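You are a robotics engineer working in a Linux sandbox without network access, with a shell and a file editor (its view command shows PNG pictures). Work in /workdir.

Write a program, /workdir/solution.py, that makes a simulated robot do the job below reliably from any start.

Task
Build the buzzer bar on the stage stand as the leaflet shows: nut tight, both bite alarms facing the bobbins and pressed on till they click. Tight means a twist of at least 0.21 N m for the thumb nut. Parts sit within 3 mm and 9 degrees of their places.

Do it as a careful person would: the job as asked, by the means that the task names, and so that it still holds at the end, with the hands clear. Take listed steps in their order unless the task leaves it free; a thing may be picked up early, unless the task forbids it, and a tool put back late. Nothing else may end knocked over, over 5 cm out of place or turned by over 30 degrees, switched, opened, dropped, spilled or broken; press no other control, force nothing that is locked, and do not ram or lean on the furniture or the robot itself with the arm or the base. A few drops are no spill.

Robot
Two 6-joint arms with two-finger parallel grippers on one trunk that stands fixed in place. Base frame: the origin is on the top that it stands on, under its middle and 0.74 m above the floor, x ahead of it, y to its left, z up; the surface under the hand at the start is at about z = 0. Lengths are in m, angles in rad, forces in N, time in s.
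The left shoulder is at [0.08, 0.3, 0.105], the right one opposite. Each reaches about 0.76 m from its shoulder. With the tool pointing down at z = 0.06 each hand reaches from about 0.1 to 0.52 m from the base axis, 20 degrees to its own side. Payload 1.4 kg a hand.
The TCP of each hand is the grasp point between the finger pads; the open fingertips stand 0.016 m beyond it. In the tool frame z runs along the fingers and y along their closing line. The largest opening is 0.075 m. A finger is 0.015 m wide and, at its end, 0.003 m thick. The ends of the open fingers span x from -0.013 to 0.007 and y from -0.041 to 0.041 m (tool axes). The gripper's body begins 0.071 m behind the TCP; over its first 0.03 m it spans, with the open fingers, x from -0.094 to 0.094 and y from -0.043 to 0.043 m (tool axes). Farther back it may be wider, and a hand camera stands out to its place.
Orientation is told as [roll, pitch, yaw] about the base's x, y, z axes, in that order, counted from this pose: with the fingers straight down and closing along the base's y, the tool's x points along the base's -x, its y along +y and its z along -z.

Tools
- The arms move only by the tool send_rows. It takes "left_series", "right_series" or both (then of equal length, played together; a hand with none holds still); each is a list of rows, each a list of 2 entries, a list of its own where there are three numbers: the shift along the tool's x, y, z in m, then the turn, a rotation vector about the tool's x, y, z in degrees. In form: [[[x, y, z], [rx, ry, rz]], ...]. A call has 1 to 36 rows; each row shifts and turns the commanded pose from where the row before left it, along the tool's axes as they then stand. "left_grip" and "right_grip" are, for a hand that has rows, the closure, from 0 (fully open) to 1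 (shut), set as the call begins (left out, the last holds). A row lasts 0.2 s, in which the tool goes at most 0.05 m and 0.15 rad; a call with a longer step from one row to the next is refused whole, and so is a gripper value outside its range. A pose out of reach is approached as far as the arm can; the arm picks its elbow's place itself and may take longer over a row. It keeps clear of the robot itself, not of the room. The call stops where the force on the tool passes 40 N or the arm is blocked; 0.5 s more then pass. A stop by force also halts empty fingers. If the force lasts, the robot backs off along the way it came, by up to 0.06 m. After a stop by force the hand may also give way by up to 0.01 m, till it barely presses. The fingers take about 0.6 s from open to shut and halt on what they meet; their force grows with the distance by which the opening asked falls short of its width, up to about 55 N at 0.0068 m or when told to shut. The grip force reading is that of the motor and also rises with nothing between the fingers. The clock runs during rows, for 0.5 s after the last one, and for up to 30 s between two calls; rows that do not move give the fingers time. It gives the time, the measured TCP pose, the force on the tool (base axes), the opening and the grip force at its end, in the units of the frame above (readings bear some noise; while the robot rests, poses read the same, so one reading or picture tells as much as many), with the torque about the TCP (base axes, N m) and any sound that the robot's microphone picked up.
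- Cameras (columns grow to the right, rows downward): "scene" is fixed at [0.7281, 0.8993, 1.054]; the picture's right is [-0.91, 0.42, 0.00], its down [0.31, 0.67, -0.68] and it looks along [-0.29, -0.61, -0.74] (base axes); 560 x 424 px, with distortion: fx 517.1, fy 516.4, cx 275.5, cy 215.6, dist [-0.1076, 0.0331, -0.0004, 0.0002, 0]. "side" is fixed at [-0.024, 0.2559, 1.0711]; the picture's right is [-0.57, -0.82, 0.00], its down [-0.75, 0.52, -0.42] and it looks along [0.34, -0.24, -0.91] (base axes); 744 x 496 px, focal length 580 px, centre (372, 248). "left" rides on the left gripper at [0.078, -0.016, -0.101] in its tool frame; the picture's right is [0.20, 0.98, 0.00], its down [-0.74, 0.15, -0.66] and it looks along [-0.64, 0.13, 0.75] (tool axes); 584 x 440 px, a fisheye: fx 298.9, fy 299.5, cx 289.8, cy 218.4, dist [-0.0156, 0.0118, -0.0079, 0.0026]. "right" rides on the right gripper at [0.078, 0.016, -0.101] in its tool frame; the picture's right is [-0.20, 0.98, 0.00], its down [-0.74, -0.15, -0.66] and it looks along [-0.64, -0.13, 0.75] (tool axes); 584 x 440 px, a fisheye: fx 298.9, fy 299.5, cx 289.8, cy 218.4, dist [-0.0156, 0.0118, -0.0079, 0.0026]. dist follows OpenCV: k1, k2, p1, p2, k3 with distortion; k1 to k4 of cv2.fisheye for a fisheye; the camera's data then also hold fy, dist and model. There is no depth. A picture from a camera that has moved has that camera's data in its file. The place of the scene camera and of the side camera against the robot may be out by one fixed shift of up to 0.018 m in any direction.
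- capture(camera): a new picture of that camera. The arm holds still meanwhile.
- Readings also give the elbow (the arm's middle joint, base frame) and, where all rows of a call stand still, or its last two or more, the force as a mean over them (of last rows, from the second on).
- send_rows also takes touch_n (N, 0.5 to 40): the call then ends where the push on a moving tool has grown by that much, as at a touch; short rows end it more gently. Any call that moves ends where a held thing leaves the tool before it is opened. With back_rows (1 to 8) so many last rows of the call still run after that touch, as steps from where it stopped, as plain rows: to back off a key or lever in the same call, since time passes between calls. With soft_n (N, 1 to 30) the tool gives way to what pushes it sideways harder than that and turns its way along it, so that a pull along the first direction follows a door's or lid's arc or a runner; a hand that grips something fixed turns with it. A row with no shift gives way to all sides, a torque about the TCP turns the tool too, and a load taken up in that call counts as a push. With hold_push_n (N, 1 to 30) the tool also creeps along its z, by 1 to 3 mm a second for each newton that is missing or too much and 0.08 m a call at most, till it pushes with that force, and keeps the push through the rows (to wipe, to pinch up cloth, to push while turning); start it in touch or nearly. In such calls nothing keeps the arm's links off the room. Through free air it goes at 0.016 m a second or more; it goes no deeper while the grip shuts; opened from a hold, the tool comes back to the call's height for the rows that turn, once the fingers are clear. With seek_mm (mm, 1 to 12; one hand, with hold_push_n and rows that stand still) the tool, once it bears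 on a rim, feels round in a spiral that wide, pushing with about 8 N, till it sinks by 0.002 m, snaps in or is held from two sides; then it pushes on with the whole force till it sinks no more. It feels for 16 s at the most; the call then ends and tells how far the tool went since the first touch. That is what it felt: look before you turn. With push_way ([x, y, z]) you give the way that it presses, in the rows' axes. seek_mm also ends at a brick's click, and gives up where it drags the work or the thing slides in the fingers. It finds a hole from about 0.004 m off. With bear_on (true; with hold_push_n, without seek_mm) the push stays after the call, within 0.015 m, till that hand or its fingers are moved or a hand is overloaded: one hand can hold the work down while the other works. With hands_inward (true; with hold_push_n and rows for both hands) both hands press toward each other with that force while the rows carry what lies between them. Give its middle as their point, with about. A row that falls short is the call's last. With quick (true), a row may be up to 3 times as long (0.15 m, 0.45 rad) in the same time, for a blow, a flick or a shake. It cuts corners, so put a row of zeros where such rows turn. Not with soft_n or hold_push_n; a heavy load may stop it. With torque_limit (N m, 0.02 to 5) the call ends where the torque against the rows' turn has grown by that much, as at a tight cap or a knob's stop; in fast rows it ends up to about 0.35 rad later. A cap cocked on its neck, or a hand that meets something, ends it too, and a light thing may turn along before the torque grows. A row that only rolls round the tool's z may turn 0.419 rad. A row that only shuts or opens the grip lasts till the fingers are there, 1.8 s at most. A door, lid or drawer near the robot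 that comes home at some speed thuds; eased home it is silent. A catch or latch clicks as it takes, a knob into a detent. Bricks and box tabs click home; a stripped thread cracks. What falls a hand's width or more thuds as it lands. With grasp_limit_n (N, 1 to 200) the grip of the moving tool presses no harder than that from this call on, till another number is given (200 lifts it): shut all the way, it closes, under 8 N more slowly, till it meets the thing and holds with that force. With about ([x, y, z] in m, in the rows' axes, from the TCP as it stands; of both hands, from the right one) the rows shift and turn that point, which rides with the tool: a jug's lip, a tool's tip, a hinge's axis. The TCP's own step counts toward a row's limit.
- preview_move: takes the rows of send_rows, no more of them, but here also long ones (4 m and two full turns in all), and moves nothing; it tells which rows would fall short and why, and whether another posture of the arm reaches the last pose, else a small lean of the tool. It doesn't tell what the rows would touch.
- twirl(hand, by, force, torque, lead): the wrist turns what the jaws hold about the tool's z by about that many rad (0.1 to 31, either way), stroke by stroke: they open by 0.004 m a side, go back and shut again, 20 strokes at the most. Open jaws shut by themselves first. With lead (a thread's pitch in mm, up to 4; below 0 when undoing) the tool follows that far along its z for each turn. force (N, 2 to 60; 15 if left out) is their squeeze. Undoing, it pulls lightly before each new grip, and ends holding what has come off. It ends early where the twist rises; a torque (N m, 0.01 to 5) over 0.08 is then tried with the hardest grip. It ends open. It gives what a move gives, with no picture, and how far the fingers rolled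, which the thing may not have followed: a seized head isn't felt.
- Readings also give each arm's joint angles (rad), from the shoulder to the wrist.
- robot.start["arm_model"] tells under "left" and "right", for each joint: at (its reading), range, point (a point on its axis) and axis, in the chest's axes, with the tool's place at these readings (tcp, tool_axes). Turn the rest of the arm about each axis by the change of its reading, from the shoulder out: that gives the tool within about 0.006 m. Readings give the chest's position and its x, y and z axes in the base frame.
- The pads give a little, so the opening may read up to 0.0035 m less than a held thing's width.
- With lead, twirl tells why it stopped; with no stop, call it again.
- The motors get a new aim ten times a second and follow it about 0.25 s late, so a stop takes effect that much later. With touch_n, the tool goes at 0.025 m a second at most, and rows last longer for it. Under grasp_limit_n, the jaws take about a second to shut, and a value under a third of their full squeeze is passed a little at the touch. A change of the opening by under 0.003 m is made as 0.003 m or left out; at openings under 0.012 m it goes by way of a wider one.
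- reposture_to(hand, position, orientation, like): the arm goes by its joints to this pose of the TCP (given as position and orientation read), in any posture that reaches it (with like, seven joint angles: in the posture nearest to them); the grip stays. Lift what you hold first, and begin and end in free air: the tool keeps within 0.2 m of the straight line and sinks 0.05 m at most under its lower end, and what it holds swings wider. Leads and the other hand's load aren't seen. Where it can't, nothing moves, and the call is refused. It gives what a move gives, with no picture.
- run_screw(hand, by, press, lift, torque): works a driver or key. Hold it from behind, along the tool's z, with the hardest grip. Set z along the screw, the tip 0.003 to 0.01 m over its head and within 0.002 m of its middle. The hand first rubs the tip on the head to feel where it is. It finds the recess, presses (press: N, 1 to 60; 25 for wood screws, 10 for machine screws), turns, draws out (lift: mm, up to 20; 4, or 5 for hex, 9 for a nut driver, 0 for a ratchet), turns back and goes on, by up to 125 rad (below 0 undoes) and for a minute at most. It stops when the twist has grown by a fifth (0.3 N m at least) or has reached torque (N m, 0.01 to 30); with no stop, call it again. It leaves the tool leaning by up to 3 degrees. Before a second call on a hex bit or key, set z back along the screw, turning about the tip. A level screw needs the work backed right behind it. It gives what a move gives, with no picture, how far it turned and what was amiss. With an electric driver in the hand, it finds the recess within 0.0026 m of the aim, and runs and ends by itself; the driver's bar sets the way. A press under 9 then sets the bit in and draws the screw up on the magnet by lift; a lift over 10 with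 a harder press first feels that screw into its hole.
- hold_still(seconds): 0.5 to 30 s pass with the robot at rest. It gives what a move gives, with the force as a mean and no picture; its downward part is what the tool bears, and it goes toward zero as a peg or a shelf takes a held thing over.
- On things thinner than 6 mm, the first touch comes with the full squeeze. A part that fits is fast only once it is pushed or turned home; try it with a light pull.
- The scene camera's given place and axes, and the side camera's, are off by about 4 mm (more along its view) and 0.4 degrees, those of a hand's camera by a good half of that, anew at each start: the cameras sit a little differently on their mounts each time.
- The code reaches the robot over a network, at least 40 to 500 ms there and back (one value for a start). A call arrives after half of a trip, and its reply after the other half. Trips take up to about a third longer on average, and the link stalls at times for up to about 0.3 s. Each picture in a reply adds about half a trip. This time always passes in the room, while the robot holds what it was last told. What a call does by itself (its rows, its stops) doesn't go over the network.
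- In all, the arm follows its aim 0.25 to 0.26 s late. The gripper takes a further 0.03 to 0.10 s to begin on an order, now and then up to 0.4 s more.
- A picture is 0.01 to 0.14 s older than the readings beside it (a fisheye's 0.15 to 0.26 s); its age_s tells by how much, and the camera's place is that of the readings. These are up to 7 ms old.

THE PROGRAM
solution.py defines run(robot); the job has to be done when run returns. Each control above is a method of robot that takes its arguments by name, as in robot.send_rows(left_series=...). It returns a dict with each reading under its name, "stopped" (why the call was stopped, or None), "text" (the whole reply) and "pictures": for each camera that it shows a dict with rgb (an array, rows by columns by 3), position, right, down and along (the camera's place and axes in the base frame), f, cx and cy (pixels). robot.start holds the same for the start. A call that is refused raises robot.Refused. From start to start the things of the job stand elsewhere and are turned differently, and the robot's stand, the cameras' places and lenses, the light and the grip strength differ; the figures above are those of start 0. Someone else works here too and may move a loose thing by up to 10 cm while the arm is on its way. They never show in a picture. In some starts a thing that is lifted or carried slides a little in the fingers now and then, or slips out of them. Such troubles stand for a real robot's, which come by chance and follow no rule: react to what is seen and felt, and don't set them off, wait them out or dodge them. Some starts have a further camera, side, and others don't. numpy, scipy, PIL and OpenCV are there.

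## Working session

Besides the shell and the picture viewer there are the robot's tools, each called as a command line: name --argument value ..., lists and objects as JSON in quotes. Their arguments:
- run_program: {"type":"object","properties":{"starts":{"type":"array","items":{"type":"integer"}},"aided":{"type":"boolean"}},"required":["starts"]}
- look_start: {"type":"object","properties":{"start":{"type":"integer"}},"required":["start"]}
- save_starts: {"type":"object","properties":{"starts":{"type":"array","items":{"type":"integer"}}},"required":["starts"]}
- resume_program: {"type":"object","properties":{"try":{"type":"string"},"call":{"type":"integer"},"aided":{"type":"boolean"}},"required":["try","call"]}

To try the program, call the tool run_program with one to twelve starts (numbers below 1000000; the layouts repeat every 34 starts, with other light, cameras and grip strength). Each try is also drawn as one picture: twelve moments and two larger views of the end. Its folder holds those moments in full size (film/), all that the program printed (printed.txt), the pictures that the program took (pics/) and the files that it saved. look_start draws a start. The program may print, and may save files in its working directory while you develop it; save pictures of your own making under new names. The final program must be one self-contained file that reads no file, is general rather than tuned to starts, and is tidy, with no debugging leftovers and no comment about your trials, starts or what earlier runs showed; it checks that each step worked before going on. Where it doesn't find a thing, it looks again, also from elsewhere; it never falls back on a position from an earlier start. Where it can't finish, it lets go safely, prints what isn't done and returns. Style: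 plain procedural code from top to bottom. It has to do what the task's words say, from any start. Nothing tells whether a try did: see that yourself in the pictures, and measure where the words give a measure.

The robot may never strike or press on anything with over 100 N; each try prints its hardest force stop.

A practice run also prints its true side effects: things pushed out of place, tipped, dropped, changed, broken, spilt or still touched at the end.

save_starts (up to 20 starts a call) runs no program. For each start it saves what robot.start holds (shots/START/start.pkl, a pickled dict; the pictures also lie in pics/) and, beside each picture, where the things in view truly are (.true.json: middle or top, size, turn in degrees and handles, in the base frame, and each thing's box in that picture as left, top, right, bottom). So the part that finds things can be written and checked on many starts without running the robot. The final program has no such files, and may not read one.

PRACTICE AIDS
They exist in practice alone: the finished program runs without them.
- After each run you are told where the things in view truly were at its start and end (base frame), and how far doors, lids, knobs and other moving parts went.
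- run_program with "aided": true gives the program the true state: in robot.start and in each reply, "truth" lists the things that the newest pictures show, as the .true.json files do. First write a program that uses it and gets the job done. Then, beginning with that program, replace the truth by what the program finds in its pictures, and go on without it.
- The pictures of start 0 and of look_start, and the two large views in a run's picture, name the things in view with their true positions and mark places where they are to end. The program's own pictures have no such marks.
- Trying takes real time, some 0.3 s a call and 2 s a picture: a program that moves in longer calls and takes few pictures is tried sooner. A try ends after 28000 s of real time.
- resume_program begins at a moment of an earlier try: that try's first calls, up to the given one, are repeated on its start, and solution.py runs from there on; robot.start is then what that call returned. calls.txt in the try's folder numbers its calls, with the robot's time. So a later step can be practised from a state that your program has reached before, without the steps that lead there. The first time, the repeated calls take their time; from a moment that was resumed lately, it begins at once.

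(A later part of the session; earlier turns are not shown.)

```bash
cd /workdir; cat src/f_motion.py src/g_look.py src/h_track.py
```

```text
# ---------------------------------------------------------------- keeping clear

FAR = 0.05
WIDE = 0.02
PARKED = np.array([0.25, -0.5, 1.65, 1.4, 0.0, 0.0])


def hulls(bodies):
    """The hulls of (shape, pose, padding) triples, gathered in one frame."""
    corners, walls, pads = [], [], []
    for shape, pose, pad in bodies:
        corners.append(carry(pose, shape["corners"]))
        walls.append((shape["walls"] * [1, 1, 1, -1]) @ inv(pose))
        pads.append(np.full(len(shape["radius"]), pad))
    return dict(corners=np.vstack(corners), walls=np.vstack(walls), pads=np.concatenate(pads))


def joined(*scenes):
    return {key: np.concatenate([scene[key] for scene in scenes]) for key in scenes[0]}


def gaps(shape, poses, scene):
    """For each pose of a shape, a lower bound on its distance from the hulls of a scene, up to FAR."""
    walls, least = scene["walls"], np.full(len(poses), FAR)
    middles = carry(poses, shape["middle"]).astype(np.float32)
    heights = (middles.reshape(-1, 3) @ walls[:, k, :3].T.astype(np.float32) + walls[:, k, 3].astype(np.float32)
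               for k in range(6))
    apart = functools.reduce(np.maximum, heights).reshape(len(poses), -1, len(walls))
    which, own, other = np.nonzero(apart < shape["radius"][:, None] + scene["pads"] + FAR)
    planes = walls[other] @ poses[which]
    first = (planes[..., :3] @ shape["corners"][own].transpose(0, 2, 1)).min(2) + planes[..., 3]
    planes = (shape["walls"][own] * [1, 1, 1, -1]) @ inv(poses)[which]
    second = (planes[..., :3] @ scene["corners"][other].transpose(0, 2, 1)).min(2) + planes[..., 3]
    np.minimum.at(least, which, np.maximum(first.max(1), second.max(1)) - scene["pads"][other])
    return least


def heights(shape, poses):
    return (poses[:, 2, :3] @ shape["points"].T).min(1) + poses[:, 2, 3]


OWN_ARM = hulls([(LINKS[1], np.eye(4), 0.01), (LINKS[0], np.eye(4), 0.01)])
UNSEEN = {"leaflet": model([block("table", 330, 900, -700, 600, 0, 270, edges=False)]),
          "ears": model([block("table", 0, 900, -700, 700, 0, 120, edges=False)])}


def scene_for(world, arm, without=(), other_arm=True, more=()):
    """All that an arm has to keep clear of, with room left for the tall things that are not found yet.
    The other arm counts as it stands, or else only with what it cannot move out of the way."""
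    bodies = [(shape, pose, 0.0) for shape, pose in fixtures(world)] + list(more)
    for thing in world["things"]:
        if thing["pose"] is None:
            bodies += [(UNSEEN[thing["name"]], np.eye(4), 0.0)] if thing["name"] in UNSEEN else []
        elif thing["name"] == "leaflet":
            bodies += [(shape, thing["pose"], 0.008) for shape in (thing["shape"], WALL)]
        elif thing["holder"] != arm["hand"] and not any(thing is other for other in without):
            bodies.append((thing["shape"], pose_of(world, thing), 0.0))
    if other_arm:
        return hulls(bodies + [(shape, pose, 0.025) for shape, pose in arm_bodies(partner(world, arm))])
    return hulls(bodies + [(SHOULDER, mount_of(partner(world, arm)), 0.0)])


def room(arm, q, scene, opening=None, load=None, floor=0.002):
    """How much room is left round the arm, and round a (shape, pose) that it carries, at joint readings (n, 6).
    For the fingers and the load, the table counts as lying lower by the floor."""
    bodies = arm_bodies(arm, q, opening)
    upper_arm, tool = inv(bodies[1][1]), bodies[-1][1]
    least = [gaps(shape, poses, scene) - 0.008 for shape, poses in bodies[2:5]]
    for shape, poses in bodies[5:] + ([(load[0], tool @ load[1])] if load else []):
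        least += [gaps(shape, poses, scene), heights(shape, poses) + floor, gaps(shape, upper_arm @ poses, OWN_ARM)]
    outward = (inv(bodies[0][1]) @ bodies[4][1])[:, 0, 3]
    return np.min(least + [heights(*bodies[3]), heights(*bodies[7]), outward - 0.05], axis=0)


def load_of(arm):
    return (arm["load"]["shape"], arm["load"]["pose"]) if arm["load"] else None


def hand_points(arm, q):
    return carry(tool_at(arm["hand"], q), [[0, 0, 0.02], [0.09, 0, -0.1], [-0.1, 0, -0.07]])


def travel(arm, q):
    """How far the hand has swept at each of a row of joint readings."""
    return np.r_[0, np.cumsum(np.linalg.norm(np.diff(hand_points(arm, q), axis=0), axis=2).max(1))]


def through(arm, corners):
    """Joint readings at small steps along straight lines through the corners."""
    legs = [np.linspace(a, b, 2 + int(travel(arm, np.linspace(a, b, 6))[-1] / 0.012))[1:] for a, b in zip(corners, corners[1:])]
    return np.vstack([corners[0]] + legs)


def waypoints(world, arm, starts, wild):
    """For each of some joint readings, others with the hand raised, drawn back or tucked in, the more at random the wilder."""
    rng, count, tools = world["rng"], len(starts), tool_at(arm["hand"], starts)
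    ways = unit(UP - rng.uniform(0, 1.5, (count, 1)) * tools[:, :3, 2]) + rng.normal(size=(count, 3)) * 0.5 * wild
    tools[:, :3, 3] += ways * rng.uniform(0.02, 0.12 + 0.2 * wild, (count, 1))
    q = joints_for(arm["hand"], tools)[0]
    q[::2, 1:] += (PARKED + [0, -0.1, -0.2, 0, 0, 0] - q[::2])[:, 1:] * rng.uniform(0.3, 1, (count // 2, 1)) * (wild > 0)
    q += rng.normal(size=(count, 6)) * [0.5, 0.2, 0.2, 0.2, 0.3, 0.5] * wild * rng.uniform(size=(count, 1))
    return np.clip(q, JOINT_LOW + 0.05, JOINT_HIGH - 0.05)


def route(world, arm, goal, scene, opening):
    """A free way through the joints' space, grown from both ends; None if none is found.
    Away from its ends it keeps a wide berth, and a narrower one only where nothing else is found."""
    rng, ends = world["rng"], np.array([arm["q"], goal])
    spare = room(arm, ends, scene, opening, load_of(arm))

    def passable(legs, care):
        ways = [through(arm, leg) for leg in legs]
        q = np.vstack(ways)
        away = np.linalg.norm(hand_points(arm, q)[:, None] - hand_points(arm, ends), axis=-1).max(-1)
        needed = np.minimum((spare + 0.2 * np.maximum(away - 0.02, 0)).min(1) - 0.002, WIDE)
        free = room(arm, q, scene, opening, load_of(arm)) >= np.minimum(needed, care * needed)
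        return np.minimum.reduceat(free, np.cumsum([0] + [len(way) for way in ways[:-1]]))

    trees, tried = ([[ends[0]]], [[ends[1]]]), set()
    for stage in range(14):
        care = min(1.0, 1.3 - stage / 14)
        pairs = [pair for pair in itertools.product(*(range(len(tree)) for tree in trees)) if pair not in tried]
        paths = {(a, b): np.array(trees[0][a] + trees[1][b][::-1]) for a, b in pairs}
        pairs.sort(key=lambda pair: np.abs(np.diff(paths[pair], axis=0)).max(1).sum() * rng.uniform(1, 1 + stage / 4))
        tried.update(pairs[:40])
        free = passable([np.array([trees[0][a][-1], trees[1][b][-1]]) for a, b in pairs[:40]], care) if pairs else []
        if any(free):
            return through(arm, paths[pairs[np.argmax(free)]])
        for tree in trees:
            stems = [tree[k] for k in rng.integers(len(tree), size=12)]
            tips = waypoints(world, arm, np.array([stem[-1] for stem in stems]), min(stage / 4, 1))
            free = passable([np.array([stem[-1], tip]) for stem, tip in zip(stems, tips)], care)
            tree += [stem + [tip] for stem, tip, good in zip(stems, tips, free) if good]
    return None


# ---------------------------------------------------------------- moving

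STILL = [[0, 0, 0], [0, 0, 0]]


def take_reply(world, reply):
    world["reply"] = reply
    world["clicked"] |= any(word in str(reply.get("heard")) for word in ("snap", "click"))
    for hand, arm in world["arms"].items():
        note_pose(world, arm, read_pose(reply, hand))
        arm["opening"] = reply[hand + "_grip_width"]
    return reply


def halted(reply):
    return bool(reply["stopped"]) or any("out of reach" in key for key in reply)


def send(world, arm, aims, opening=None, rest=1, **more):
    """Commands the tool through these poses, as they are read. Tells whether it went all the way."""
    rows = []
    for aim in aims:
        step = to_step(inv(arm["aim"]) @ aim)
        for left in range(1 + int(max(np.linalg.norm(step[:3]) / 0.049, np.linalg.norm(step[3:]) / 0.147)), 0, -1):
            step = to_step(inv(arm["aim"]) @ aim) / left
            rows.append([np.round(step[:3], 4).tolist(), np.round(step[3:] / DEG, 1).tolist()])
            arm["aim"] = arm["aim"] @ from_step(np.r_[rows[-1][0], np.radians(rows[-1][1])])
    rows += [STILL] * rest
    if opening is not None:
        more[arm["hand"] + "_grip"] = float(np.clip(1 - opening / OPEN, 0, 1))
    for first in range(0, len(rows), 36):
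        reply = take_reply(world, world["robot"].send_rows(**{arm["hand"] + "_series": rows[first:first + 36]}, **more))
        if halted(reply):
            arm.update(aim=arm["read"], offset=np.zeros(6))
            LOG("HALT", reply["stopped"], [reply[key] for key in reply if "out of reach" in key], reply[arm["hand"] + "_ft_force"])
            return False
    return True


def follow(world, arm, way, left, opening=None):
    """Sends a way in rows that are the shorter, the less room there is."""
    tools = tool_at(arm["hand"], way)
    turns = Rotation.from_matrix((inv(tools[:-1]) @ tools[1:])[:, :3, :3]).magnitude()
    shares = np.max([np.linalg.norm(np.diff(tools[:, :3, 3], axis=0), axis=1) / 0.047, turns / 0.14,
                     np.diff(travel(arm, way)) / (0.014 + np.maximum(left[1:], 0))], axis=0)
    time = np.r_[0, np.cumsum(shares)]
    ticks = np.linspace(0, time[-1], 2 + int(time[-1]))[1:]
    q = np.stack([np.interp(ticks, time, column) for column in way.T], -1)
    arm["offset"] = np.zeros(6)
    return send(world, arm, tool_at(arm["hand"], q), opening, rest=2)


def go(world, arm, goal, opening=None):
    """Moves an arm to joint readings through free air. It sets its opening at the start or, if that is cramped, at the end."""
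    scene = scene_for(world, arm)
    if opening is not None and room(arm, arm["q"][None], scene, opening)[0] < 0.004:
        return go(world, arm, goal) and send(world, arm, [], opening)
    way = route(world, arm, goal, scene, opening)
    LOG("go", arm["hand"], None if way is None else travel(arm, way)[-1])
    return way is not None and follow(world, arm, way, room(arm, way, scene, opening, load_of(arm)), opening)


def glide(world, arm, tool, trim=0.0, pace=0.005, rest=1, **more):
    """Moves the tool straight to a true pose. The trim is the share of the present gap between command and reading
    that the command makes up for from now on."""
    arm["offset"] = arm["offset"] + trim * (to_step(inv(arm["read"]) @ arm["aim"]) - arm["offset"])
    q = np.clip(joints_to(arm, tool)[0], JOINT_LOW + 0.005, JOINT_HIGH - 0.005)
    step = to_step(inv(arm["aim"]) @ tool_at(arm["hand"], q) @ from_step(arm["offset"]))
    count = 1 + int(max(np.linalg.norm(step[:3]), 0.06 * np.linalg.norm(step[3:])) / pace)
    return send(world, arm, [arm["aim"] @ from_step(step * (k + 1) / count) for k in range(count)], rest=rest, **more)


# ---------------------------------------------------------------- choosing where to look from

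CELLS = np.array([(x, y, 0.01) for x in np.arange(0, 0.75, 0.035) for y in np.arange(-0.56, 0.65, 0.035)])


def robot_bodies(world):
    return fixtures(world) + [body for arm in world["arms"].values() for body in arm_bodies(arm)]


def view_from(world, arm, picture):
    """Prepares a hand camera's picture that was taken where the arm now stands."""
    note_pose(world, arm, camera_pose(picture) @ inv(arm["mount"]))
    camera = camera_of(arm)
    view = make_view(picture, camera, robot_bodies(world))
    view.update(arm=arm, twist=arm_twist(world, arm, camera_of))
    return view


def snap(world, arm):
    return view_from(world, arm, world["robot"].capture(camera=arm["hand"])["pictures"][arm["hand"]])


def sight_mask(world, arm):
    """Where in its pictures a hand camera sees past its own open fingers."""
    if "mask" not in arm:
        picture = world["robot"].start["pictures"][arm["hand"]]
        free = make_view(picture, arm["mount"], hand_bodies(arm["hand"], np.eye(4), OPEN))["free"]
        arm.update(picture=picture, mask=cv2.erode(np.float32(free > 1), np.ones((25, 25))))
    return arm["picture"], arm["mask"]


def sharpness(world, arm, cameras, points, enough, slope=0.65):
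    """How well each camera pose shows each point, from 0 to 1; nearer than a distance or steeper than a slope adds nothing."""
    picture, mask = sight_mask(world, arm)
    at = carry(inv(cameras), points).astype(np.float32)
    distance = np.linalg.norm(at, axis=-1)
    steep = np.clip((cameras[:, None, 2, 3] - points[:, 2]) / distance / slope, 0, 1)
    return sample(mask, project(picture, at)) * np.minimum(enough / distance, 1) ** 2 * steep


def blockers_for(world, arm):
    """The bodies that can stand in the way of an arm's camera, besides its own."""
    bodies = [(t["shape"], pose_of(world, t)) for t in world["things"] if t["pose"] is not None and not t["holder"]]
    return bodies + arm_bodies(partner(world, arm)) + fixtures(world)


def unhidden(world, arm, camera, points):
    """Which of the points no other thing hides from a camera."""
    toward = points - camera[:3, 3]
    return cast(blockers_for(world, arm), camera[:3, 3], unit(toward))[0] > np.linalg.norm(toward, axis=1) - 0.05


def viewpoints(world, arm, points, worth, distances, count=1500):
    """Random joint readings from which a hand camera sees some of the points."""
    rng = world["rng"]
    picture, mask = sight_mask(world, arm)
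    targets = points[rng.choice(len(points), count, p=worth / worth.sum())]
    toward = targets - arm_base(arm["hand"])
    tools = (rot_z(np.arctan2(toward[:, 1], toward[:, 0])) @ rot_y(math.pi - rng.uniform(-0.2, 1.0, count))
             @ rot_x(rng.normal(0, 0.35, count)) @ rot_z(rng.uniform(-2, 2, count)))
    cameras = tools @ lens_of(arm)
    pixels = np.argwhere(mask[:, 120:-120] > 0)[:, ::-1] + [120.0, 0]
    rays = rays_of(picture, pixels[rng.integers(len(pixels), size=count)]) * rng.uniform(*distances, (count, 1))
    tools[:, :3, 3] = targets - np.einsum("nij,nj->ni", cameras[:, :3, :3], rays) - cameras[:, :3, 3]
    q, margin = joints_to(arm, tools)
    return q[margin > 0.08]


def go_look(world, arms, points, gain, distances):
    """Takes one of the arms to where it sees best. The gain tells what a view of the points, as sharp as given, is worth."""
    offers = []
    for arm in arms:
        q = viewpoints(world, arm, points, gain(np.ones(len(points))) + 1e-9, distances)
        if len(q):
            cameras = frames_of(arm, q)[6] @ lens_of(arm)
            sharp = sharpness(world, arm, cameras, points, distances[0])
            effort = 1 + 0.1 * np.abs(q - arm["q"]).max(1)
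            best = np.argsort(-gain(sharp).sum(1) / effort)[:200]
            best = best[room(arm, q[best], scene_for(world, arm), OPEN) > WIDE][:8]
            offers += [(gain(sharp[k] * unhidden(world, arm, cameras[k], points)).sum() / effort[k], arm, q[k]) for k in best]
    for worth, arm, q in sorted(offers, key=lambda offer: -offer[0])[:4]:
        if worth > 0 and go(world, arm, q, OPEN):
            return arm
    return None


def rise(world, arm):
    """Lifts a hand straight up from where it stands at the start, and draws it in high above the things."""
    tool = tool_at(arm["hand"], arm["q"])
    swing = rot_z(arm["q"][0])
    lean = [shift(*tool[:3, 3] + UP * up) @ swing @ rot_y(-pitch) @ inv(swing) @ shift(*-tool[:3, 3]) @ tool
            for up, pitch in ((0.03, 0.08), (0.07, 0.25), (0.13, 0.45))]
    corners = [arm["q"], *joints_for(arm["hand"], np.array(lean))[0]]
    corners += [np.r_[arm["q"][0], PARKED[1:]], parked(arm)]
    way = through(arm, corners)
    return follow(world, arm, way, np.full(len(way), 0.03), OPEN)


def parked(arm):
    return PARKED * [-SIDE[arm["hand"]], 1, 1, 1, 1, 1]


def scene_beside(world, arm, tools):
    """All that the other arm has to keep clear of while this one goes to some tool poses."""
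    bodies = [(shape, pose, 0.01) for q in joints_to(arm, np.array(tools))[0] for shape, pose in arm_bodies(arm, q)]
    return joined(scene_for(world, partner(world, arm), other_arm=False), hulls(bodies))


def make_way(world, arm, tools):
    """Parks the other arm where it leaves room for this one at some tool poses."""
    other = partner(world, arm)
    spots = np.array([np.r_[swing * SIDE[other["hand"]], PARKED[1:]] for swing in (0.7, 1.1, 0.3, 1.5, -0.1, -0.5)])
    spare = room(other, spots, scene_beside(world, arm, tools))
    for k in np.argsort(0.002 * np.abs(spots[:, 0] - other["q"][0]) - np.minimum(spare, 0.04))[:4]:
        if np.abs(spots[k] - other["q"]).max() < 0.06 or go(world, other, spots[k]):
            return True
    return False


def watch(world, arm, tools):
    """Takes the other arm to where it sees this one's load from the side, and leaves room for it at some tool poses."""
    other, thing, rng = partner(world, arm), arm["load"], world["rng"]
    pose, edges, scene = pose_of(world, thing), thing["shape"]["at"], scene_beside(world, arm, tools)
    points = carry(pose, edges[np.linspace(0, len(edges) - 1, 24).astype(int)])
    bodies = blockers_for(world, other)
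    q = np.vstack([other["q"], viewpoints(world, other, points, np.ones(len(points)), (0.17, 0.45), 4000)])
    for scale in (0.0, 0.3, 0.2, 0.1):
        q = np.vstack([q] + [q + rng.normal(size=q.shape) * scale for _ in range(30 if scale else 0)])
        q = q[np.minimum(q - JOINT_LOW, JOINT_HIGH - q).min(1) > 0.08]
        q = q[room(other, q, scene, OPEN) > 0.025]
        if not len(q):
            return False
        cameras = frames_of(other, q)[6] @ lens_of(other)
        eyes = cameras[:, :3, 3]
        free = np.array([cast(bodies, point, unit(eyes - point))[0] > np.linalg.norm(eyes - point, axis=1) for point in points]).T
        across = np.cross(unit(pose[:3, 3] - eyes), unit(pose[:3, 3] - camera_of(arm)[:3, 3]))
        worth = (sharpness(world, other, cameras, points, 0.18, 0.3) * free).mean(1) * free.mean(1) * (across ** 2).sum(1)
        best = np.argsort(-worth / (1 + 0.2 * np.abs(q - other["q"]).max(1)))[:30]
        q, worth = q[best], worth[best]
    LOG("watch", worth[0], free[best[0]].mean(), np.linalg.norm(across[best[0]]), np.linalg.norm(eyes[best[0]] - pose[:3, 3]))
    return any(worth[k] > 0.04 and go(world, other, q[k], OPEN) for k in range(0, len(q), 14))


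# ---------------------------------------------------------------- keeping track of things that are known

def others_before(world, camera, thing):
    return [(other["shape"], inv(camera) @ pose_of(world, other)) for other in world["things"]
            if other["sure"] and other is not thing]


def showing(world, view, thing):
    """Which share of a thing lies in the free part of a picture, and how large it looks (pixels)."""
    at = carry(inv(camera_of(view["arm"])) @ pose_of(world, thing), thing["shape"]["at"][::7])
    pixels = project(view["picture"], at)
    free = sample(view["free"], pixels) > np.linalg.norm(at, axis=1)
    return free.mean(), np.ptp(pixels[free], axis=0).max() if free.any() else 0.0


def measure(world, view, shape, pose, twist, others, slack):
    """Fits a model to a picture, as far from its pose as the filter allows, and prepares the filter's lesson."""
    camera = camera_of(view["arm"])
    local = inv(camera) @ pose
    rows = adjoint(inv(camera @ shift(*local[:3, 3]))) @ (twist - view["twist"])
    middle = carry(local, [shape["centre"]])[0]
    pixel = np.linalg.norm(middle) / view["picture"]["f"]
    blur = 0.35 * pixel / shape["size"]
    noise = np.diag([0.3 * pixel + slack[0]] * 3 + [blur + slack[1]] * 3) ** 2
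    noise[:3, :3] += (blur ** 2 + slack[2] ** 2) * np.outer(middle, middle)
    lever = adjoint(shift(*middle - local[:3, 3]))
    noise = lever @ noise @ lever.T
    root = root_of(rows @ world["cov"] @ rows.T + noise)
    fit = fit_model(view, shape, local, others, root, world["rng"])
    if fit:
        whiten = np.linalg.inv(root)
        soften = np.linalg.inv(3 * np.eye(6) + fit["facts"] @ whiten @ noise @ whiten.T)
        fit.update(lesson=(whiten @ rows, soften @ fit["facts"], soften @ fit["pull"]))
    return fit


def sight(world, view, thing):
    others = others_before(world, camera_of(view["arm"]), thing)
    fit = measure(world, view, thing["shape"], pose_of(world, thing), twist_of(world, thing), others, thing["slack"])
    if fit:
        fit["agreement"], fit["colour"] = agreement(view, thing["shape"], fit["pose"], others)
    return fit


def check_fingers(world, view):
    """Learns how the camera sits on the hand, from where it sees the open fingers."""
    arm = view["arm"]
    whole = dict(view, free=np.full_like(view["free"], 9))
    fit = measure(world, whole, OPEN_TIPS, tool_of(arm), arm_twist(world, arm, tool_of), [], (0.0, DEG, 0.0))
    if fit and fit["share"] > 0.4:
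        learn(world, *fit["lesson"])
    return fit
```

```bash
cd /workdir; cat src/i_find.py
```

```text
# ---------------------------------------------------------------- finding things whose place is not known

BEARINGS = 16
ELEVATIONS = np.array([25, 42, 60, 80]) * DEG
INSIDE, AROUND = 44, 28


def likenesses(name, rest):
    """From each of many directions: points that show on a thing lying this way, points just round it, and their paints."""
    sort = KINDS[name]
    if ("likeness", rest) not in sort:
        shape, pose, rng, sets = sort["shape"], sort["rests"][rest], np.random.default_rng(0), []
        middle = carry(pose, [shape["centre"]])[0]
        grid = np.linspace(-1, 1, 64) * (1.1 * shape["size"] + 0.008)
        flat = np.stack(np.meshgrid(grid, grid), -1).reshape(-1, 2)
        for elevation, bearing in itertools.product(ELEVATIONS, np.arange(BEARINGS) * 2 * math.pi / BEARINGS):
            axes = (rot_z(bearing) @ rot_y(-elevation))[:3, :3]
            eye = middle + axes[:, 0] * (0.3 + shape["size"])
            rays = unit(middle + flat @ axes[:, 1:].T - eye)
            depth, paint, _ = cast([(shape, pose)], eye, rays)
            away, (rows, columns) = distance_transform_edt(paint.reshape(64, 64) == 0, grid[1] - grid[0], return_indices=True)
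            depth = depth.reshape(64, 64)[rows, columns].ravel()
            chance = (paint > 0) * np.bincount(paint)[paint] ** -0.5
            ring = np.flatnonzero(np.abs(away.ravel() - 0.003 - 0.06 * shape["size"]) < 0.035 * shape["size"] + 0.001)
            order = np.argsort(paint, kind="stable")
            chosen = order[np.searchsorted(np.cumsum(chance[order]) / chance.sum(), (np.arange(INSIDE) + 0.5) / INSIDE)]
            chosen = np.r_[chosen, rng.choice(ring, AROUND, replace=False)]
            sets.append(np.c_[eye + rays[chosen] * depth[chosen, None], paint[chosen]])
        sort["likeness", rest] = np.array(sets, np.float32)
    return sort["likeness", rest]


def likeness_for(sets, eye, places):
    """For a thing at each of some places (x, y, yaw), the set of points for the direction that it is seen from."""
    toward = eye[:2] - places[:, :2]
    bearing = np.round((np.arctan2(toward[:, 1], toward[:, 0]) - places[:, 2]) * BEARINGS / (2 * math.pi)).astype(int)
    elevation = np.abs(np.arctan2(eye[2] - sets[..., 2].mean(), np.hypot(*toward.T))[:, None] - ELEVATIONS).argmin(1)
    return sets[elevation * BEARINGS + bearing % BEARINGS]


def rate_places(view, camera, sets, clues, places):
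    points = likeness_for(sets, camera[:3, 3], places)
    poses = rot_z(places[:, 2])
    poses[:, :2, 3] = places[:, :2]
    pixels = project(view["picture"], carry((inv(camera) @ poses).astype(np.float32), points[..., :3]))
    columns, rows = np.moveaxis(np.clip(pixels + 0.5, 0, np.array(clues.shape[:0:-1]) - 1).astype(int), -1, 0)
    marks = clues[points[..., 3].astype(int), rows, columns]
    return 0.62 * marks[:, :INSIDE].mean(1) + 0.38 * marks[:, INSIDE:].mean(1)


def on_bench(places, name):
    reach = np.min([np.linalg.norm(places[:, :2] - arm_base(hand)[:2], axis=1) for hand in HANDS], axis=0)
    if name == "leaflet":
        facing = (unit([0.15, 0.1] - places[:, :2]) * np.c_[np.sin(places[:, 2]), -np.cos(places[:, 2])]).sum(1)
        return (reach < 0.8) & (places[:, 0] > 0.3) & (facing > 0.6)
    return (reach < 0.72) & (places[:, 0] > -0.04) & (np.abs(places[:, 1]) < 0.72)


def candidates(world, view, clues, name, rest):
    """The most likely places (x, y, yaw) of a sort of thing in a picture, from random tries that are then refined."""
    rng, camera, sets, size = world["rng"], camera_of(view["arm"]), likenesses(name, rest), KINDS[name]["shape"]["size"]
    tries = []
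    for paint in np.unique(sets[..., :INSIDE, 3]).astype(int):
        marked = cv2.blur(np.float32(clues[paint] > 0.5), (31, 31))
        rows, columns = np.nonzero((clues[paint] > 0.5) & view["bench"])
        if len(rows):
            chance = 1 / (marked[rows, columns] + 0.05) ** 1.5
            some = rng.choice(len(rows), min(6000 if name == "arm" else 1500, 40 * len(rows)), p=chance / chance.sum())
            ways = rays_of(view["picture"], np.c_[columns[some], rows[some]].astype(float)) @ camera[:3, :3].T
            points = sets[:, :INSIDE][sets[:, :INSIDE, 3] == paint]
            points, yaws = points[rng.integers(len(points), size=len(some))], rng.uniform(-math.pi, math.pi, len(some))
            hits = camera[:3, 3] + ways * ((points[:, 2] - camera[2, 3]) / np.minimum(ways[:, 2], -1e-3))[:, None]
            tries.append(np.c_[hits[:, :2] - np.einsum("nij,nj->ni", rot_z(yaws)[:, :2, :2], points[:, :2]), yaws])
    places = np.vstack(tries + [np.zeros((0, 3))])
    for scale, keep in ((0.16, 24), (0.09, 12), (0.05, 6), (0.03, 4), (0, 4)):
        places = places[on_bench(places, name)]
        if not len(places):
            return []
        marks, best = rate_places(view, camera, sets, clues, places), []
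        for k in np.argsort(-marks)[:300]:
            apart = np.linalg.norm(places[best, :2] - places[k, :2], axis=1) / size
            apart += np.abs(wrap(places[best, 2] - places[k, 2], 2 * math.pi / (1 if rest else KINDS[name]["turns"])))
            if len(best) < keep and (apart > 0.7).all():
                best.append(k)
        found = [(marks[k], places[k]) for k in best]
        jitter = rng.normal(size=(len(best), 50, 3)) * [scale * size, scale * size, 2 * scale]
        places = (places[best, None] + jitter * (np.arange(50) > 0)[:, None]).reshape(-1, 3)
    return found


def lay(world, thing, rest, place, twist, eye, spread):
    """Sets a thing on the table at a place (x, y, yaw). It shares the doubt of a frame, as seen from an eye."""
    pose = level(*place[:2], 0, place[2]) @ thing["rests"][rest]
    foot = shift(*carry(pose, [thing["shape"]["centre"]])[0])
    slide = adjoint(inv(foot)) @ twist
    ray = foot[:3, 3] - eye
    slide[:3] -= np.outer(ray / ray[2], slide[2])
    slide[3:5] = 0
    lean = (3.5 * MM, 7 * DEG, 6 * DEG) if thing["fallen"] else (2.5 * MM, 6 * DEG, 3 * DEG) if rest else (0.2 * MM, 0.3 * DEG, 0.15 * DEG)
    put(world, thing, pose, np.array([spread, spread, *lean, 7 * DEG]), foot @ rot_z(place[2]), adjoint(foot) @ slide)


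def twins(thing, poses):
    return poses[..., None, :, :] @ rot_z(np.arange(thing["turns"]) * 2 * math.pi / thing["turns"])


def rest_of(thing, pose):
    """The way of lying that a pose is nearest to, and the twin of the pose that lies so."""
    poses = twins(thing, pose)
    alike = poses[:, 2, :3] @ np.array([rest[2, :3] for rest in thing["rests"]]).T
    twin, rest = np.unravel_index(np.argmax(alike), alike.shape)
    return rest, poses[twin]


def ground(world, thing):
    """Tells the filter that a fallen thing lies flat on the table or, if it seems to be propped, only touches it."""
    (rest, pose), points = rest_of(thing, thing["pose"]), thing["shape"]["points"]
    feet = carry(pose, points[carry(thing["rests"][rest], points)[:, 2] < 0.001])
    if np.abs(feet[:, 2]).max() > 0.0045:
        feet = carry(pose, points[[carry(pose, points)[:, 2].argmin()]])
    if feet[:, 2].min() < 0.0045:
        rows = np.array([[0, 0, 1, y, -x, 0] for x, y, _ in feet]) @ twist_of(world, thing)
        weight = 12 / MM ** 2 / len(feet)
        learn(world, rows, weight * np.eye(len(feet)), -weight * feet[:, 2])


def try_place(world, view, name, rest, place, dropped):
    """Fits the model at a likely place, with the spare thing of the filter standing in for it."""
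    probe = world["probe"]
    probe.update(KINDS[name], fallen=dropped or rest >= KINDS[name]["usual"])
    lay(world, probe, rest, place, view["twist"], camera_of(view["arm"])[:3, 3], 0.002 + 0.06 * probe["shape"]["size"])
    return sight(world, view, probe)


def clues_left(world, view):
    """The evidence for each paint in the pixels that neither the robot nor a known thing accounts for."""
    camera = camera_of(view["arm"])
    taken = np.uint8(view["free"] < 1)
    for shape, pose in others_before(world, camera, None):
        for corners in carry(pose, shape["corners"]):
            if corners[:, 2].min() > 0:
                edges = (corners[:, None] + np.linspace(0, 1, 5)[:, None, None, None] * (corners - corners[:, None])).reshape(-1, 3)
                cv2.fillConvexPoly(taken, cv2.convexHull(np.int32(project(view["picture"], edges))), 1)
    ways = pixel_rays(view["picture"], 4) @ camera[:3, :3].T
    ground = camera[:2, 3] + ways[..., :2] * (camera[2, 3] / np.maximum(-ways[..., 2:], 1e-3))
    near = np.uint8(np.linalg.norm(ground - [0.36, 0.05], axis=-1) < 0.7)
    view["bench"] = cv2.resize(near, taken.shape[::-1], interpolation=cv2.INTER_NEAREST) > 0
    return evidence(view) * (cv2.dilate(taken, np.ones((3, 3))) == 0)


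def clarity(name, mark, fit):
    """Above zero for a fit that is good enough to tell a thing from scratch, a little below for one worth another look."""
    sort = KINDS[name]
    if fit is None or fit["seen"] < 0.45 or fit["length"] < 30:
        return -1.0
    if fit["colour"] < 0.2 and np.isin(sort["shape"]["paint"], (RED, BLUE)).any():
        return -1.0
    margin = fit["share"] - sort["clear"] + 0.3 * min(mark - 0.55, 0.2) + 0.3 * min(fit["agreement"] - 0.5, 0)
    return margin if fit["seen"] > 0.65 and fit["length"] > 45 else min(margin, -0.1)


def overlaps(world, shape, pose):
    bodies = [(thing["shape"], pose_of(world, thing)) for thing in world["things"] if thing["sure"]] + fixtures(world)
    return gaps(shape, pose[None], hulls([(*body, 0.0) for body in bodies]))[0] < -0.008


def best_offer(world, view, clues, lost):
    """The way of lying and the place that show one of some lost things of a sort best in a picture, if any does.
    A thing that was known before, or is long in the finding, may have fallen over."""
    offers, name, sort = [], lost[0]["name"], lost[0]
    for rest in range(len(sort["rests"]) if world["leniency"] or any(t["pose"] is not None for t in lost) else sort["usual"]):
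        for mark, place in candidates(world, view, clues, name, rest):
            fit = try_place(world, view, name, rest, place, any(thing["fallen"] for thing in lost)) if mark > 0.33 else None
            margin = clarity(name, mark, fit)
            if margin > -0.14 and not overlaps(world, sort["shape"], camera_of(view["arm"]) @ fit["pose"]):
                clear = margin > -world["leniency"]
                offers.append(dict(rank=clear + mark + fit["share"] - 0.06 * (rest >= sort["steady"]), clear=clear, place=place,
                                   fit=fit, probe=dict(world["probe"]), cov=world["cov"].copy()))
    return max(offers, key=lambda offer: offer["rank"], default=None)


def discover(world, view):
    """Looks in a picture for the things whose place is unknown or in doubt, the large ones first."""
    probe, clues = world["probe"], None
    for name in KINDS:
        lost = [thing for thing in named(world, name) if not thing["sure"] and not thing["holder"]]
        while lost:
            clues = clues_left(world, view) if clues is None else clues
            offer = best_offer(world, view, clues, lost)
            if offer is None:
                break
            lost.sort(key=lambda thing: 0.15 if thing["pose"] is None else np.linalg.norm(thing["pose"][:2, 3] - offer["place"][:2]))
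            LOG("found" if offer["clear"] else "hint", name, offer["place"], offer["probe"]["pose"][2, :3], offer["rank"], offer["fit"])
            if not offer["clear"]:
                lost[0]["hint"] = np.r_[offer["place"][:2], 0.015]
                break
            probe.update(offer["probe"])
            world["cov"] = offer["cov"]
            learn(world, *offer["fit"]["lesson"])
            thing, clues = lost.pop(0), None
            put(world, thing, probe["pose"], np.zeros(6), np.eye(4), twist_of(world, probe))
            thing.update(sights=worth_of(thing, offer["fit"]) - 0.7 * probe["fallen"], last=world["looks"], fallen=probe["fallen"], hint=None)


def worth_of(thing, fit):
    """How much a sight counts toward being certain of a thing."""
    return fit["seen"] * min(1.0, (max(0.28, 2 * thing["shape"]["size"]) / np.linalg.norm(fit["pose"][:3, 3])) ** 2)


def doubt(thing, amount):
    """Counts a look that failed to show a thing against it. One that was hardly ever seen is then given up."""
    thing["sights"] -= amount
    if thing["sights"] < -1.0:
        thing.update(sure=False, sights=0, pose=None if thing["name"] == "leaflet" else thing["pose"])


def merit_of(thing, fit):
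    """About zero for a clear sight, far below where the thing is not there."""
    return fit["share"] - thing["clear"] + 0.15 * (min(fit["agreement"], 0.7) - 0.5) + min(fit["colour"], 0)


def wider_sight(world, view, thing, fit):
    """A better fit than the given one, if giving the thing more play brings one; the filter then keeps that play."""
    cov, strained = world["cov"].copy(), np.linalg.norm(fit["step"]) > 4.5
    loosen(world, thing, *play_of(thing, 3.5))
    wider = sight(world, view, thing)
    if wider and merit_of(thing, wider) > max(merit_of(thing, fit) + (-0.01 if strained else 0.07), -0.2):
        LOG("   shifted", thing["name"], fit)
        return wider
    world["cov"] = cov
    return None


def follow_thing(world, view, thing):
    """Checks a thing in a picture that should show it. A hand's camera learns nothing new from a load that sits as before."""
    part, size = showing(world, view, thing)
    fit = sight(world, view, thing) if part > 0.15 and size > 12 else None
    if fit is None:
        return
    arm, known, wider = view["arm"], thing["sure"] and thing["sights"] > 2, None
    fixed = known and thing["name"] in ("leaflet", "stand")
    if thing["sure"] and not fixed and part > 0.35:
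        if thing["holder"] or merit_of(thing, fit) < -0.1 or np.linalg.norm(fit["step"]) > 4.5:
            wider = wider_sight(world, view, thing, fit)
    fit = wider or fit
    merit, least = merit_of(thing, fit), -0.33 if known else -0.2 if thing["sure"] else -0.03
    if merit > (least if part > 0.5 else least / 2) and (part > 0.25 or known):
        if wider or arm["load"] is not thing or not arm["studied"]:
            learn(world, *fit["lesson"])
        arm["studied"] = arm["studied"] or arm["load"] is thing
        thing.update(sure=True, sights=thing["sights"] + worth_of(thing, fit), last=world["looks"])
    elif part > 0.6 and fit["seen"] > 0.6 and fit["length"] > 40:
        thing["sure"] = bool(fixed or thing["holder"] or thing["seat"])
    elif thing["name"] == "leaflet" and not fixed and part > 0.3 and merit < -0.2:
        doubt(thing, 0.7)
    LOG("   seen" if just_seen(world, thing) else "   vague", thing["name"], thing["sure"], part, size, merit, fit)


def play_of(thing, scale):
    """How far, along and about which axes, a thing can shift where it is: in the fingers, on a post or on the table."""
    if thing["holder"]:
        return scale * np.r_[np.array([1.5, 0.2, 1.5]) * MM, np.array([0.6, 4, 0.6]) * DEG], shift(0, 0, 0.008)
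    if thing["seat"]:
        return scale * np.r_[np.array([0.15, 0.15, 0.5]) * MM, np.array([0.7, 0.7, 1]) * DEG], thing["pose"]
    rise, lean = (1.0, 2.0) if thing["fallen"] else (0.05, 0.1)
    return scale * np.r_[np.array([1.5, 1.5, rise]) * MM, np.array([lean, lean, 3]) * DEG], shift(*thing["pose"][:3, 3])


def look(world, arm):
    """Takes a picture, checks all the things that it should show, and looks in it for those that are missing."""
    view = snap(world, arm)
    world["looks"] += 1
    LOG("look", world["looks"], arm["hand"])
    if arm["opening"] > OPEN - 0.001 and arm["checks"] < 5:
        check_fingers(world, view)
        arm["checks"] += 1
    for thing in sorted(world["things"], key=lambda thing: -thing["sights"]):
        if thing["pose"] is not None:
            follow_thing(world, view, thing)
    discover(world, view)
    LOGVIEW(world, view)


def just_seen(world, thing):
    return thing["last"] == world["looks"]


def chances(world, missing):
    """For each cell of the table, how likely it is that one of the missing things lies there."""
    stand, leaflet = named(world, "stand")[0], named(world, "leaflet")[0]
    odds = 1.0 * (np.linalg.norm(CELLS[:, :2] - (stand["pose"][:2, 3] if stand["sure"] else [0.34, 0.06]), axis=1) < 0.45)
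    if leaflet["sure"]:
        x, y, _ = carry(inv(leaflet["pose"]), CELLS).T
        across, depth = (0.48, 0.62) if stand["sure"] else (0.35, 0.5)
        x = x - (inv(leaflet["pose"]) @ stand["pose"])[0, 3] if stand["sure"] else x
        odds = np.maximum(0.3 * odds, np.exp(-(x / across) ** 4 - (y / depth) ** 8)) * ((y < -0.11) | ((y < 0) & (np.abs(x) > 0.22)))
    odds = odds * on_bench(CELLS, "stand")
    return sum(odds if thing["pose"] is None else
               0.1 * odds + 3 * np.exp(-(np.linalg.norm(CELLS[:, :2] - thing["pose"][:2, 3], axis=1) / 0.12) ** 4) for thing in missing)


def survey(world, wanted, views):
    """Looks from place after place till the wanted things are found and each is seen well. Tells whether they are.
    The longer it takes, the less clear a sight has to be."""
    seen, arms = np.zeros(len(CELLS)), [arm for arm in world["arms"].values() if not arm["load"]]
    for count in range(0 if overdue(world) else views):
        missing = [thing for thing in wanted if not thing["sure"]]
        hinted = [thing for thing in missing if thing["hint"] is not None]
        vague = [thing for thing in wanted if thing["sure"] and thing["sights"] < 1.5 and thing["name"] != "leaflet"]
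        unseen = [thing["name"] for thing in missing if thing["pose"] is None]
        distances = (0.27, 0.4) if (unseen and count < 9) or any(name in UNSEEN for name in unseen) else (0.2, 0.3)
        world["leniency"], checked = float(np.clip(0.005 * (count - 7), 0, 0.08)), []
        if hinted and count % 2 and (count > 4 or not unseen):
            arm = go_look(world, arms, np.array([thing["hint"] for thing in hinted]), lambda sharp: sharp ** 2, distances)
            for thing in hinted:
                thing["hint"] = None
        elif missing and not (vague and count > 6 and count % 3 == 0):
            odds = chances(world, missing)
            arm = go_look(world, arms, CELLS, lambda sharp: np.maximum(sharp - seen, 0) * odds, distances)
        elif vague:
            middles = np.array([carry(thing["pose"], [thing["shape"]["centre"]])[0] for thing in vague])
            arm, checked = go_look(world, arms, middles, lambda sharp: sharp ** 2, np.maximum(distances, (0.22, 0.3))), vague
        else:
            break
        if arm:
            look(world, arm)
            camera = camera_of(arm)
            sharp = sharpness(world, arm, camera[None], CELLS, distances[0])[0] * unhidden(world, arm, camera, CELLS)
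            seen = 0.95 * (seen + (1 - seen) * sharp)
        for thing in () if arm and any(just_seen(world, thing) for thing in checked) else checked:
            doubt(thing, 0.6)
    world["leniency"] = 0.0
    for thing in wanted:
        if thing["sure"] and thing["fallen"]:
            ground(world, thing)
    return all(thing["sure"] for thing in wanted)
```

```bash
cd /workdir; cat src/j_grips.py src/k_steps.py
```

```text
# ---------------------------------------------------------------- ways to hold the things

def grips(point, width, yaws, pitches, effort, seats=True, depth=3, askew=((0, 0),)):
    """Tool poses in a thing's frame that pinch it at a point (mm), from above or pitched about the closing line,
    which lies along y at yaw 0. The point lies at a depth past the TCP, or as deep as the table lets it.
    Askew grips are off the square by turns about the tool's x and z. Grips that don't seat only bring a thing nearer."""
    found = []
    for yaw, pitch, (lean, twist) in itertools.product(*(np.array(angles) * DEG for angles in (yaws, pitches, askew))):
        sin, cos = math.sin(pitch), math.cos(pitch)
        low = 16 - (point[2] - 1.2 - 5.3 * abs(sin)) / cos if cos > 0.3 else 0
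        pad = shift(-5 * sin * MM * (low > depth), 0, -max(low, depth) * MM)
        found.append(dict(pose=level(*np.array(point) * MM, yaw) @ rot_y(-pitch) @ DOWN @ rot_x(lean) @ rot_z(twist) @ pad,
                          width=width * MM * (1 + 0.4 * math.hypot(lean, twist)), seats=seats, askew=math.hypot(lean, twist),
                          effort=effort + (1.0 if low > depth else 0.6) * sin ** 2 + 6 * math.hypot(lean, twist)))
    return found


def all_grips():
    leaning, steep, round_about, across = range(-45, 46, 5), range(-114, 115, 6), range(-140, 141, 7), (90, 270)
    bar = grips((0, 0, 6.4), 28.6, (0, 180), leaning, 0)
    for s in (-1, 1):
        bar += grips((85 * s, -30, 30), 9.8, across, leaning[::2], 1.5, False)
        bar += grips((40 * s, -12.4, 6.4), 12.8, (-27.7 * s, 180 - 27.7 * s), leaning[::2], 0.5, False)
    arm = grips((0, 0, 3.4), 25.6, across, leaning, 0) + grips((0, -30, 3.4), 9.4, across, leaning[::2], 0.5, False)
    arm += grips((0, -58, 3.4), 18.8, [y + a for y in across for a in (-45, -22, 0, 22, 45)], leaning[::2], 0.8, False)
    arm += [grip for x in (-13, 13) for grip in grips((x, 0, 3.4), 25.6, (0, 180), leaning[::2], 2.0, False)]
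    ears = [grip for z in (40, 65, 90) for grip in grips((0, 24, z), 41.2, across, range(-56, 57, 7), z / 200)]
    for s in (-1, 1):
        ears += grips((18 * s, 24, 80), 5.2, (0, 180), range(-56, 57, 14), 1.5, False)
        ears += [grip for z in (45, 85) for grip in grips((18 * s, 24, z), 5.2, (0, 180), steep, 2.5, False, 9)]
    ears += [grip for z in (25, 65, 88) for grip in grips((0, 24, z), 41.2, across, steep, 1.5, False, 12)]
    ears += grips((0, -2, 3.4), 25.4, across, steep, 1.5, False, 10) + grips((0, 21, 3.4), 47, across, steep, 1.5, False, 10)
    alarm = [grip for z in (28, 40, 52) for grip in grips((0, 0, z), 41.4, across, round_about, abs(z - 40) / 100)]
    alarm += [grip for z in (24, 40, 56) for grip in grips((0, 6, z), 41.4, across, round_about[::2], 0.5, False, 10)]
    alarm += grips((0, 2, 7), 21.4, across, round_about[::2], 1.2, False, 10)
    alarm += grips((0, 5, 40), 41.4, across, range(-135, 136, 15), 0.3, False, 10,
                   [(a * k, b * k) for a in (-12, 0, 12) for b in (-12, 0, 12) for k in (1, 1.8) if a or b])
    alarm += grips((0, 0, 26), 27.4, (0, 180), round_about, 1.5, False, 8) + grips((0, 0, 57), 27.4, (0, 180), round_about, 2.0, False, 10)
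    bobbin = grips((0, 0, 17), 19.2, (0,), round_about, 0) + grips((0, 0, 15), 19.2, (0,), range(-90, 91, 4), 0.5, depth=11)
    return {"bar": bar, "arm": arm, "ears": ears, "nut": grips((0, 0, 6.5), 29.4, (0,), leaning, 0),
            "red alarm": alarm, "blue alarm": alarm, "red bobbin": bobbin, "blue bobbin": bobbin}


GRIPS = all_grips()
STAND_OFF = 0.04
LIFT = 0.02
REGRIP = 1.2
SITE = model([block("table", -125, 125, -115, 45, 0, 100, edges=False)])
SLACKS = (0.022, 0.014, 0.009)


def rests_for(world, thing):
    """The ways in which a thing may be put down. One that has fallen over may be left lying for a while."""
    rest = rest_of(thing, pose_of(world, thing))[0]
    return [*range(thing["steady"]), *({rest, thing["usual"]} if rest >= thing["usual"] else ())]


def backed(tools, distance):
    """Tool poses drawn back from a grip, half along the fingers and half upward."""
    out = tools.copy()
    out[..., :3, 3] += distance * unit(UP - tools[..., :3, 2])
    return out


def lifted(poses, height):
    return shift(0, 0, height) @ poses


def strains(arm, thing, choice, poses, rise):
    """How hard it is for an arm to hold a thing, to lift it by so much and to draw back empty:
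    for each of some poses that differ only in place and yaw, for each of their twins, and for each of a choice of grips."""
    tools = twins(thing, poses)[:, :, None] @ np.array([grip["pose"] for grip in choice])
    first, costs = tools[0].reshape(-1, 4, 4), np.full(tools.shape[:3], np.inf)
    lowest = np.min([heights(FINGERS[1], first), heights(PALMS[arm["hand"]], first) - 0.008], axis=0)
    open_to = np.broadcast_to((lowest > -0.001).reshape(tools.shape[1:3]), costs.shape)
    tools = tools[open_to]
    margin = np.min([joints_to(arm, at)[1] for at in (tools, backed(tools, STAND_OFF), lifted(tools, rise))], axis=0)
    costs[open_to] = np.where(margin > 0.05, 0.03 / np.maximum(margin - 0.02, 0.01), np.inf)
    return costs


def elbow_room(arm, others, thing, pose, grip, rise):
    """The room round a hand that takes or leaves a thing at a pose, and the opening that leaves the most.
    What lies just under the fingertips only has to stay untouched."""
    tool = pose @ grip["pose"]
    around = joined(others, hulls([(thing["shape"], lifted(pose, 0.005), -0.005)]))
    empty = joints_to(arm, np.array([tool] + [backed(lifted(tool, 0.005), d) for d in np.linspace(0, STAND_OFF, 4)]))[0]
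    full = joints_to(arm, np.array([tool, lifted(tool, 0.005), lifted(tool, rise / 2), lifted(tool, rise)]))[0]

    def least(q, scene, opening):
        spare = room(arm, q, scene, opening, floor=np.r_[0.001, [FAR] * (len(q) - 1)])
        return spare[1:].min() if spare[0] > (-0.002 if thing["holder"] else 0.0003) else -1

    best = (-1, OPEN)
    for slack in SLACKS:
        if slack / 2 + 0.004 > best[0]:
            best = max(best, (min(least(empty, around, grip["width"] + slack), slack / 2 + 0.004), grip["width"] + slack))
    return best[0] > 0 and min(best[0], least(full, others, grip["width"])), best[1]


def setbacks(arm, thing, tools):
    """A cost for tool poses like those in which an arm has failed with a thing."""
    costs = np.zeros(len(tools))
    for hand, failed in thing["failures"]:
        between = inv(failed) @ tools
        alike = (np.linalg.norm(between[:, :3, 3], axis=1) < 0.03) & (np.trace(between, axis1=1, axis2=2) > 3.85)
        costs += 0.7 * alike * (hand == arm["hand"])
    return costs


def holds(world, thing, pose, rise, seating=False, more=()):
    """For each arm and grip, or for those that hold it now, the best way to hold a thing at a pose or at one of its twins."""
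    found, arms, choice = [], list(world["arms"].values()), GRIPS[thing["name"]]
    if thing["holder"]:
        arms = [world["arms"][thing["holder"]]]
        choice = [dict(arms[0]["grip"], pose=inv(thing["pose"]), effort=0)]
    for arm in arms:
        others = scene_for(world, arm, [thing], other_arm=False, more=more)
        for grip, costs in zip(choice, strains(arm, thing, choice, pose[None], rise)[0].T):
            costs = costs + setbacks(arm, thing, twins(thing, pose) @ grip["pose"])
            best = dict(cost=np.inf, arm=arm, grip=grip)
            for k in np.argsort(costs)[:12]:
                if costs[k] < best["cost"] - 0.25 and (grip["seats"] or not seating):
                    spare, opening = elbow_room(arm, others, thing, twins(thing, pose)[k], grip, rise)
                    cost = costs[k] + 0.002 / (spare - 0.001) - 0.14 if spare > 0.002 else np.inf
                    if cost < best["cost"]:
                        best.update(cost=cost, pose=twins(thing, pose)[k], opening=opening)
            found.append(best)
    return found


def costs_of(found):
    return np.array([hold["cost"] + hold["grip"]["effort"] / 2 for hold in found])


def free_places(world, thing, rest):
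    """Random poses in which a thing would rest on the table near the stand, as clear of all else as can be had."""
    rng, stand, count = world["rng"], named(world, "stand")[0]["pose"], 1500 if thing["turns"] == 1 else 300 + 300 * rest
    poses = rot_z(rng.uniform(-math.pi, math.pi, count))
    spots = np.c_[rng.uniform(-0.4, 0.4, count), rng.uniform(-0.3, 0.12, count), np.zeros(count)]
    poses[:, :2, 3] = carry(stand, spots)[:, :2]
    poses = poses[(poses[:, 0, 3] > 0.1) & (np.abs(poses[:, 1, 3]) < 0.42)] @ thing["rests"][rest]
    spare = gaps(thing["shape"], poses, scene_for(world, world["arms"]["left"], [thing], False, [(SITE, stand, 0.0)]))
    return poses[spare >= min(0.03, np.percentile(spare, 94))]


def plan_for(world, thing, goal, rise, aside=False):
    """The next move on a thing's way to its seat: straight there, or to a place where it can be gripped anew.
    Gives how to take it, how to leave it, and whether that is at the seat."""
    takes, leaves = holds(world, thing, thing["pose"], LIFT), holds(world, thing, goal, rise, True)
    before, after = costs_of(takes), costs_of(leaves)
    if aside:
        after = np.minimum(after, 5)
    k = np.argmin(before + after)
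    bound = np.inf if aside else before[k] + after[k]
    best = (takes[k], leaves[k], True) if bound < np.inf else None
    if bound < REGRIP + 0.8:
        return best
    places = [free_places(world, thing, rest) for rest in rests_for(world, thing)]
    there = np.vstack([np.hstack([strains(arm, thing, GRIPS[thing["name"]], poses, LIFT).min(1) for arm in world["arms"].values()])
                       for poses in places]) + [hold["grip"]["effort"] / 2 for hold in takes]
    holding = after
    for _ in range(3):
        onward = (there + holding).min(1) + REGRIP
        holding = np.minimum(after, (there + onward[:, None]).min(0))
    totals, places = (there + before).min(1) + onward, np.vstack(places)
    for p in np.argsort(totals)[:8]:
        if totals[p] < bound - 0.3:
            drops = holds(world, thing, places[p], LIFT)
            first, second = before + costs_of(drops), holding + costs_of(drops)
            k = np.argmin(first)
            if first[k] + second.min() + REGRIP < bound:
                bound, best = first[k] + second.min() + REGRIP, (takes[k], drops[k], False)
    return best


# ---------------------------------------------------------------- the leaflet's steps
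# Each: the part, the step whose part bears it, its place on that part, how far above that the post ends,
# and how far above it the part stops till it is turned or pressed home (mm).

STEPS = [
    ("bar", None, (0, 0, 62), 29, 0),
    ("nut", None, (0, 0, 76), 15, 8),
    ("arm", 0, (-85, -30, 14), 30, 0),
    ("arm", 0, (85, -30, 14), 30, 0),
    ("ears", 0, (-85, -30, 22.3), 21.7, 1),
    ("ears", 0, (85, -30, 22.3), 21.7, 1),
    ("red alarm", 0, (-85, -30, 30.4), 13.6, 3),
    ("blue alarm", 0, (85, -30, 30.4), 13.6, 3),
    ("red bobbin", 2, (0, -58, 8), 20, 0),
    ("blue bobbin", 3, (0, -58, 8), 20, 0),
]
HOVER = 0.014
```

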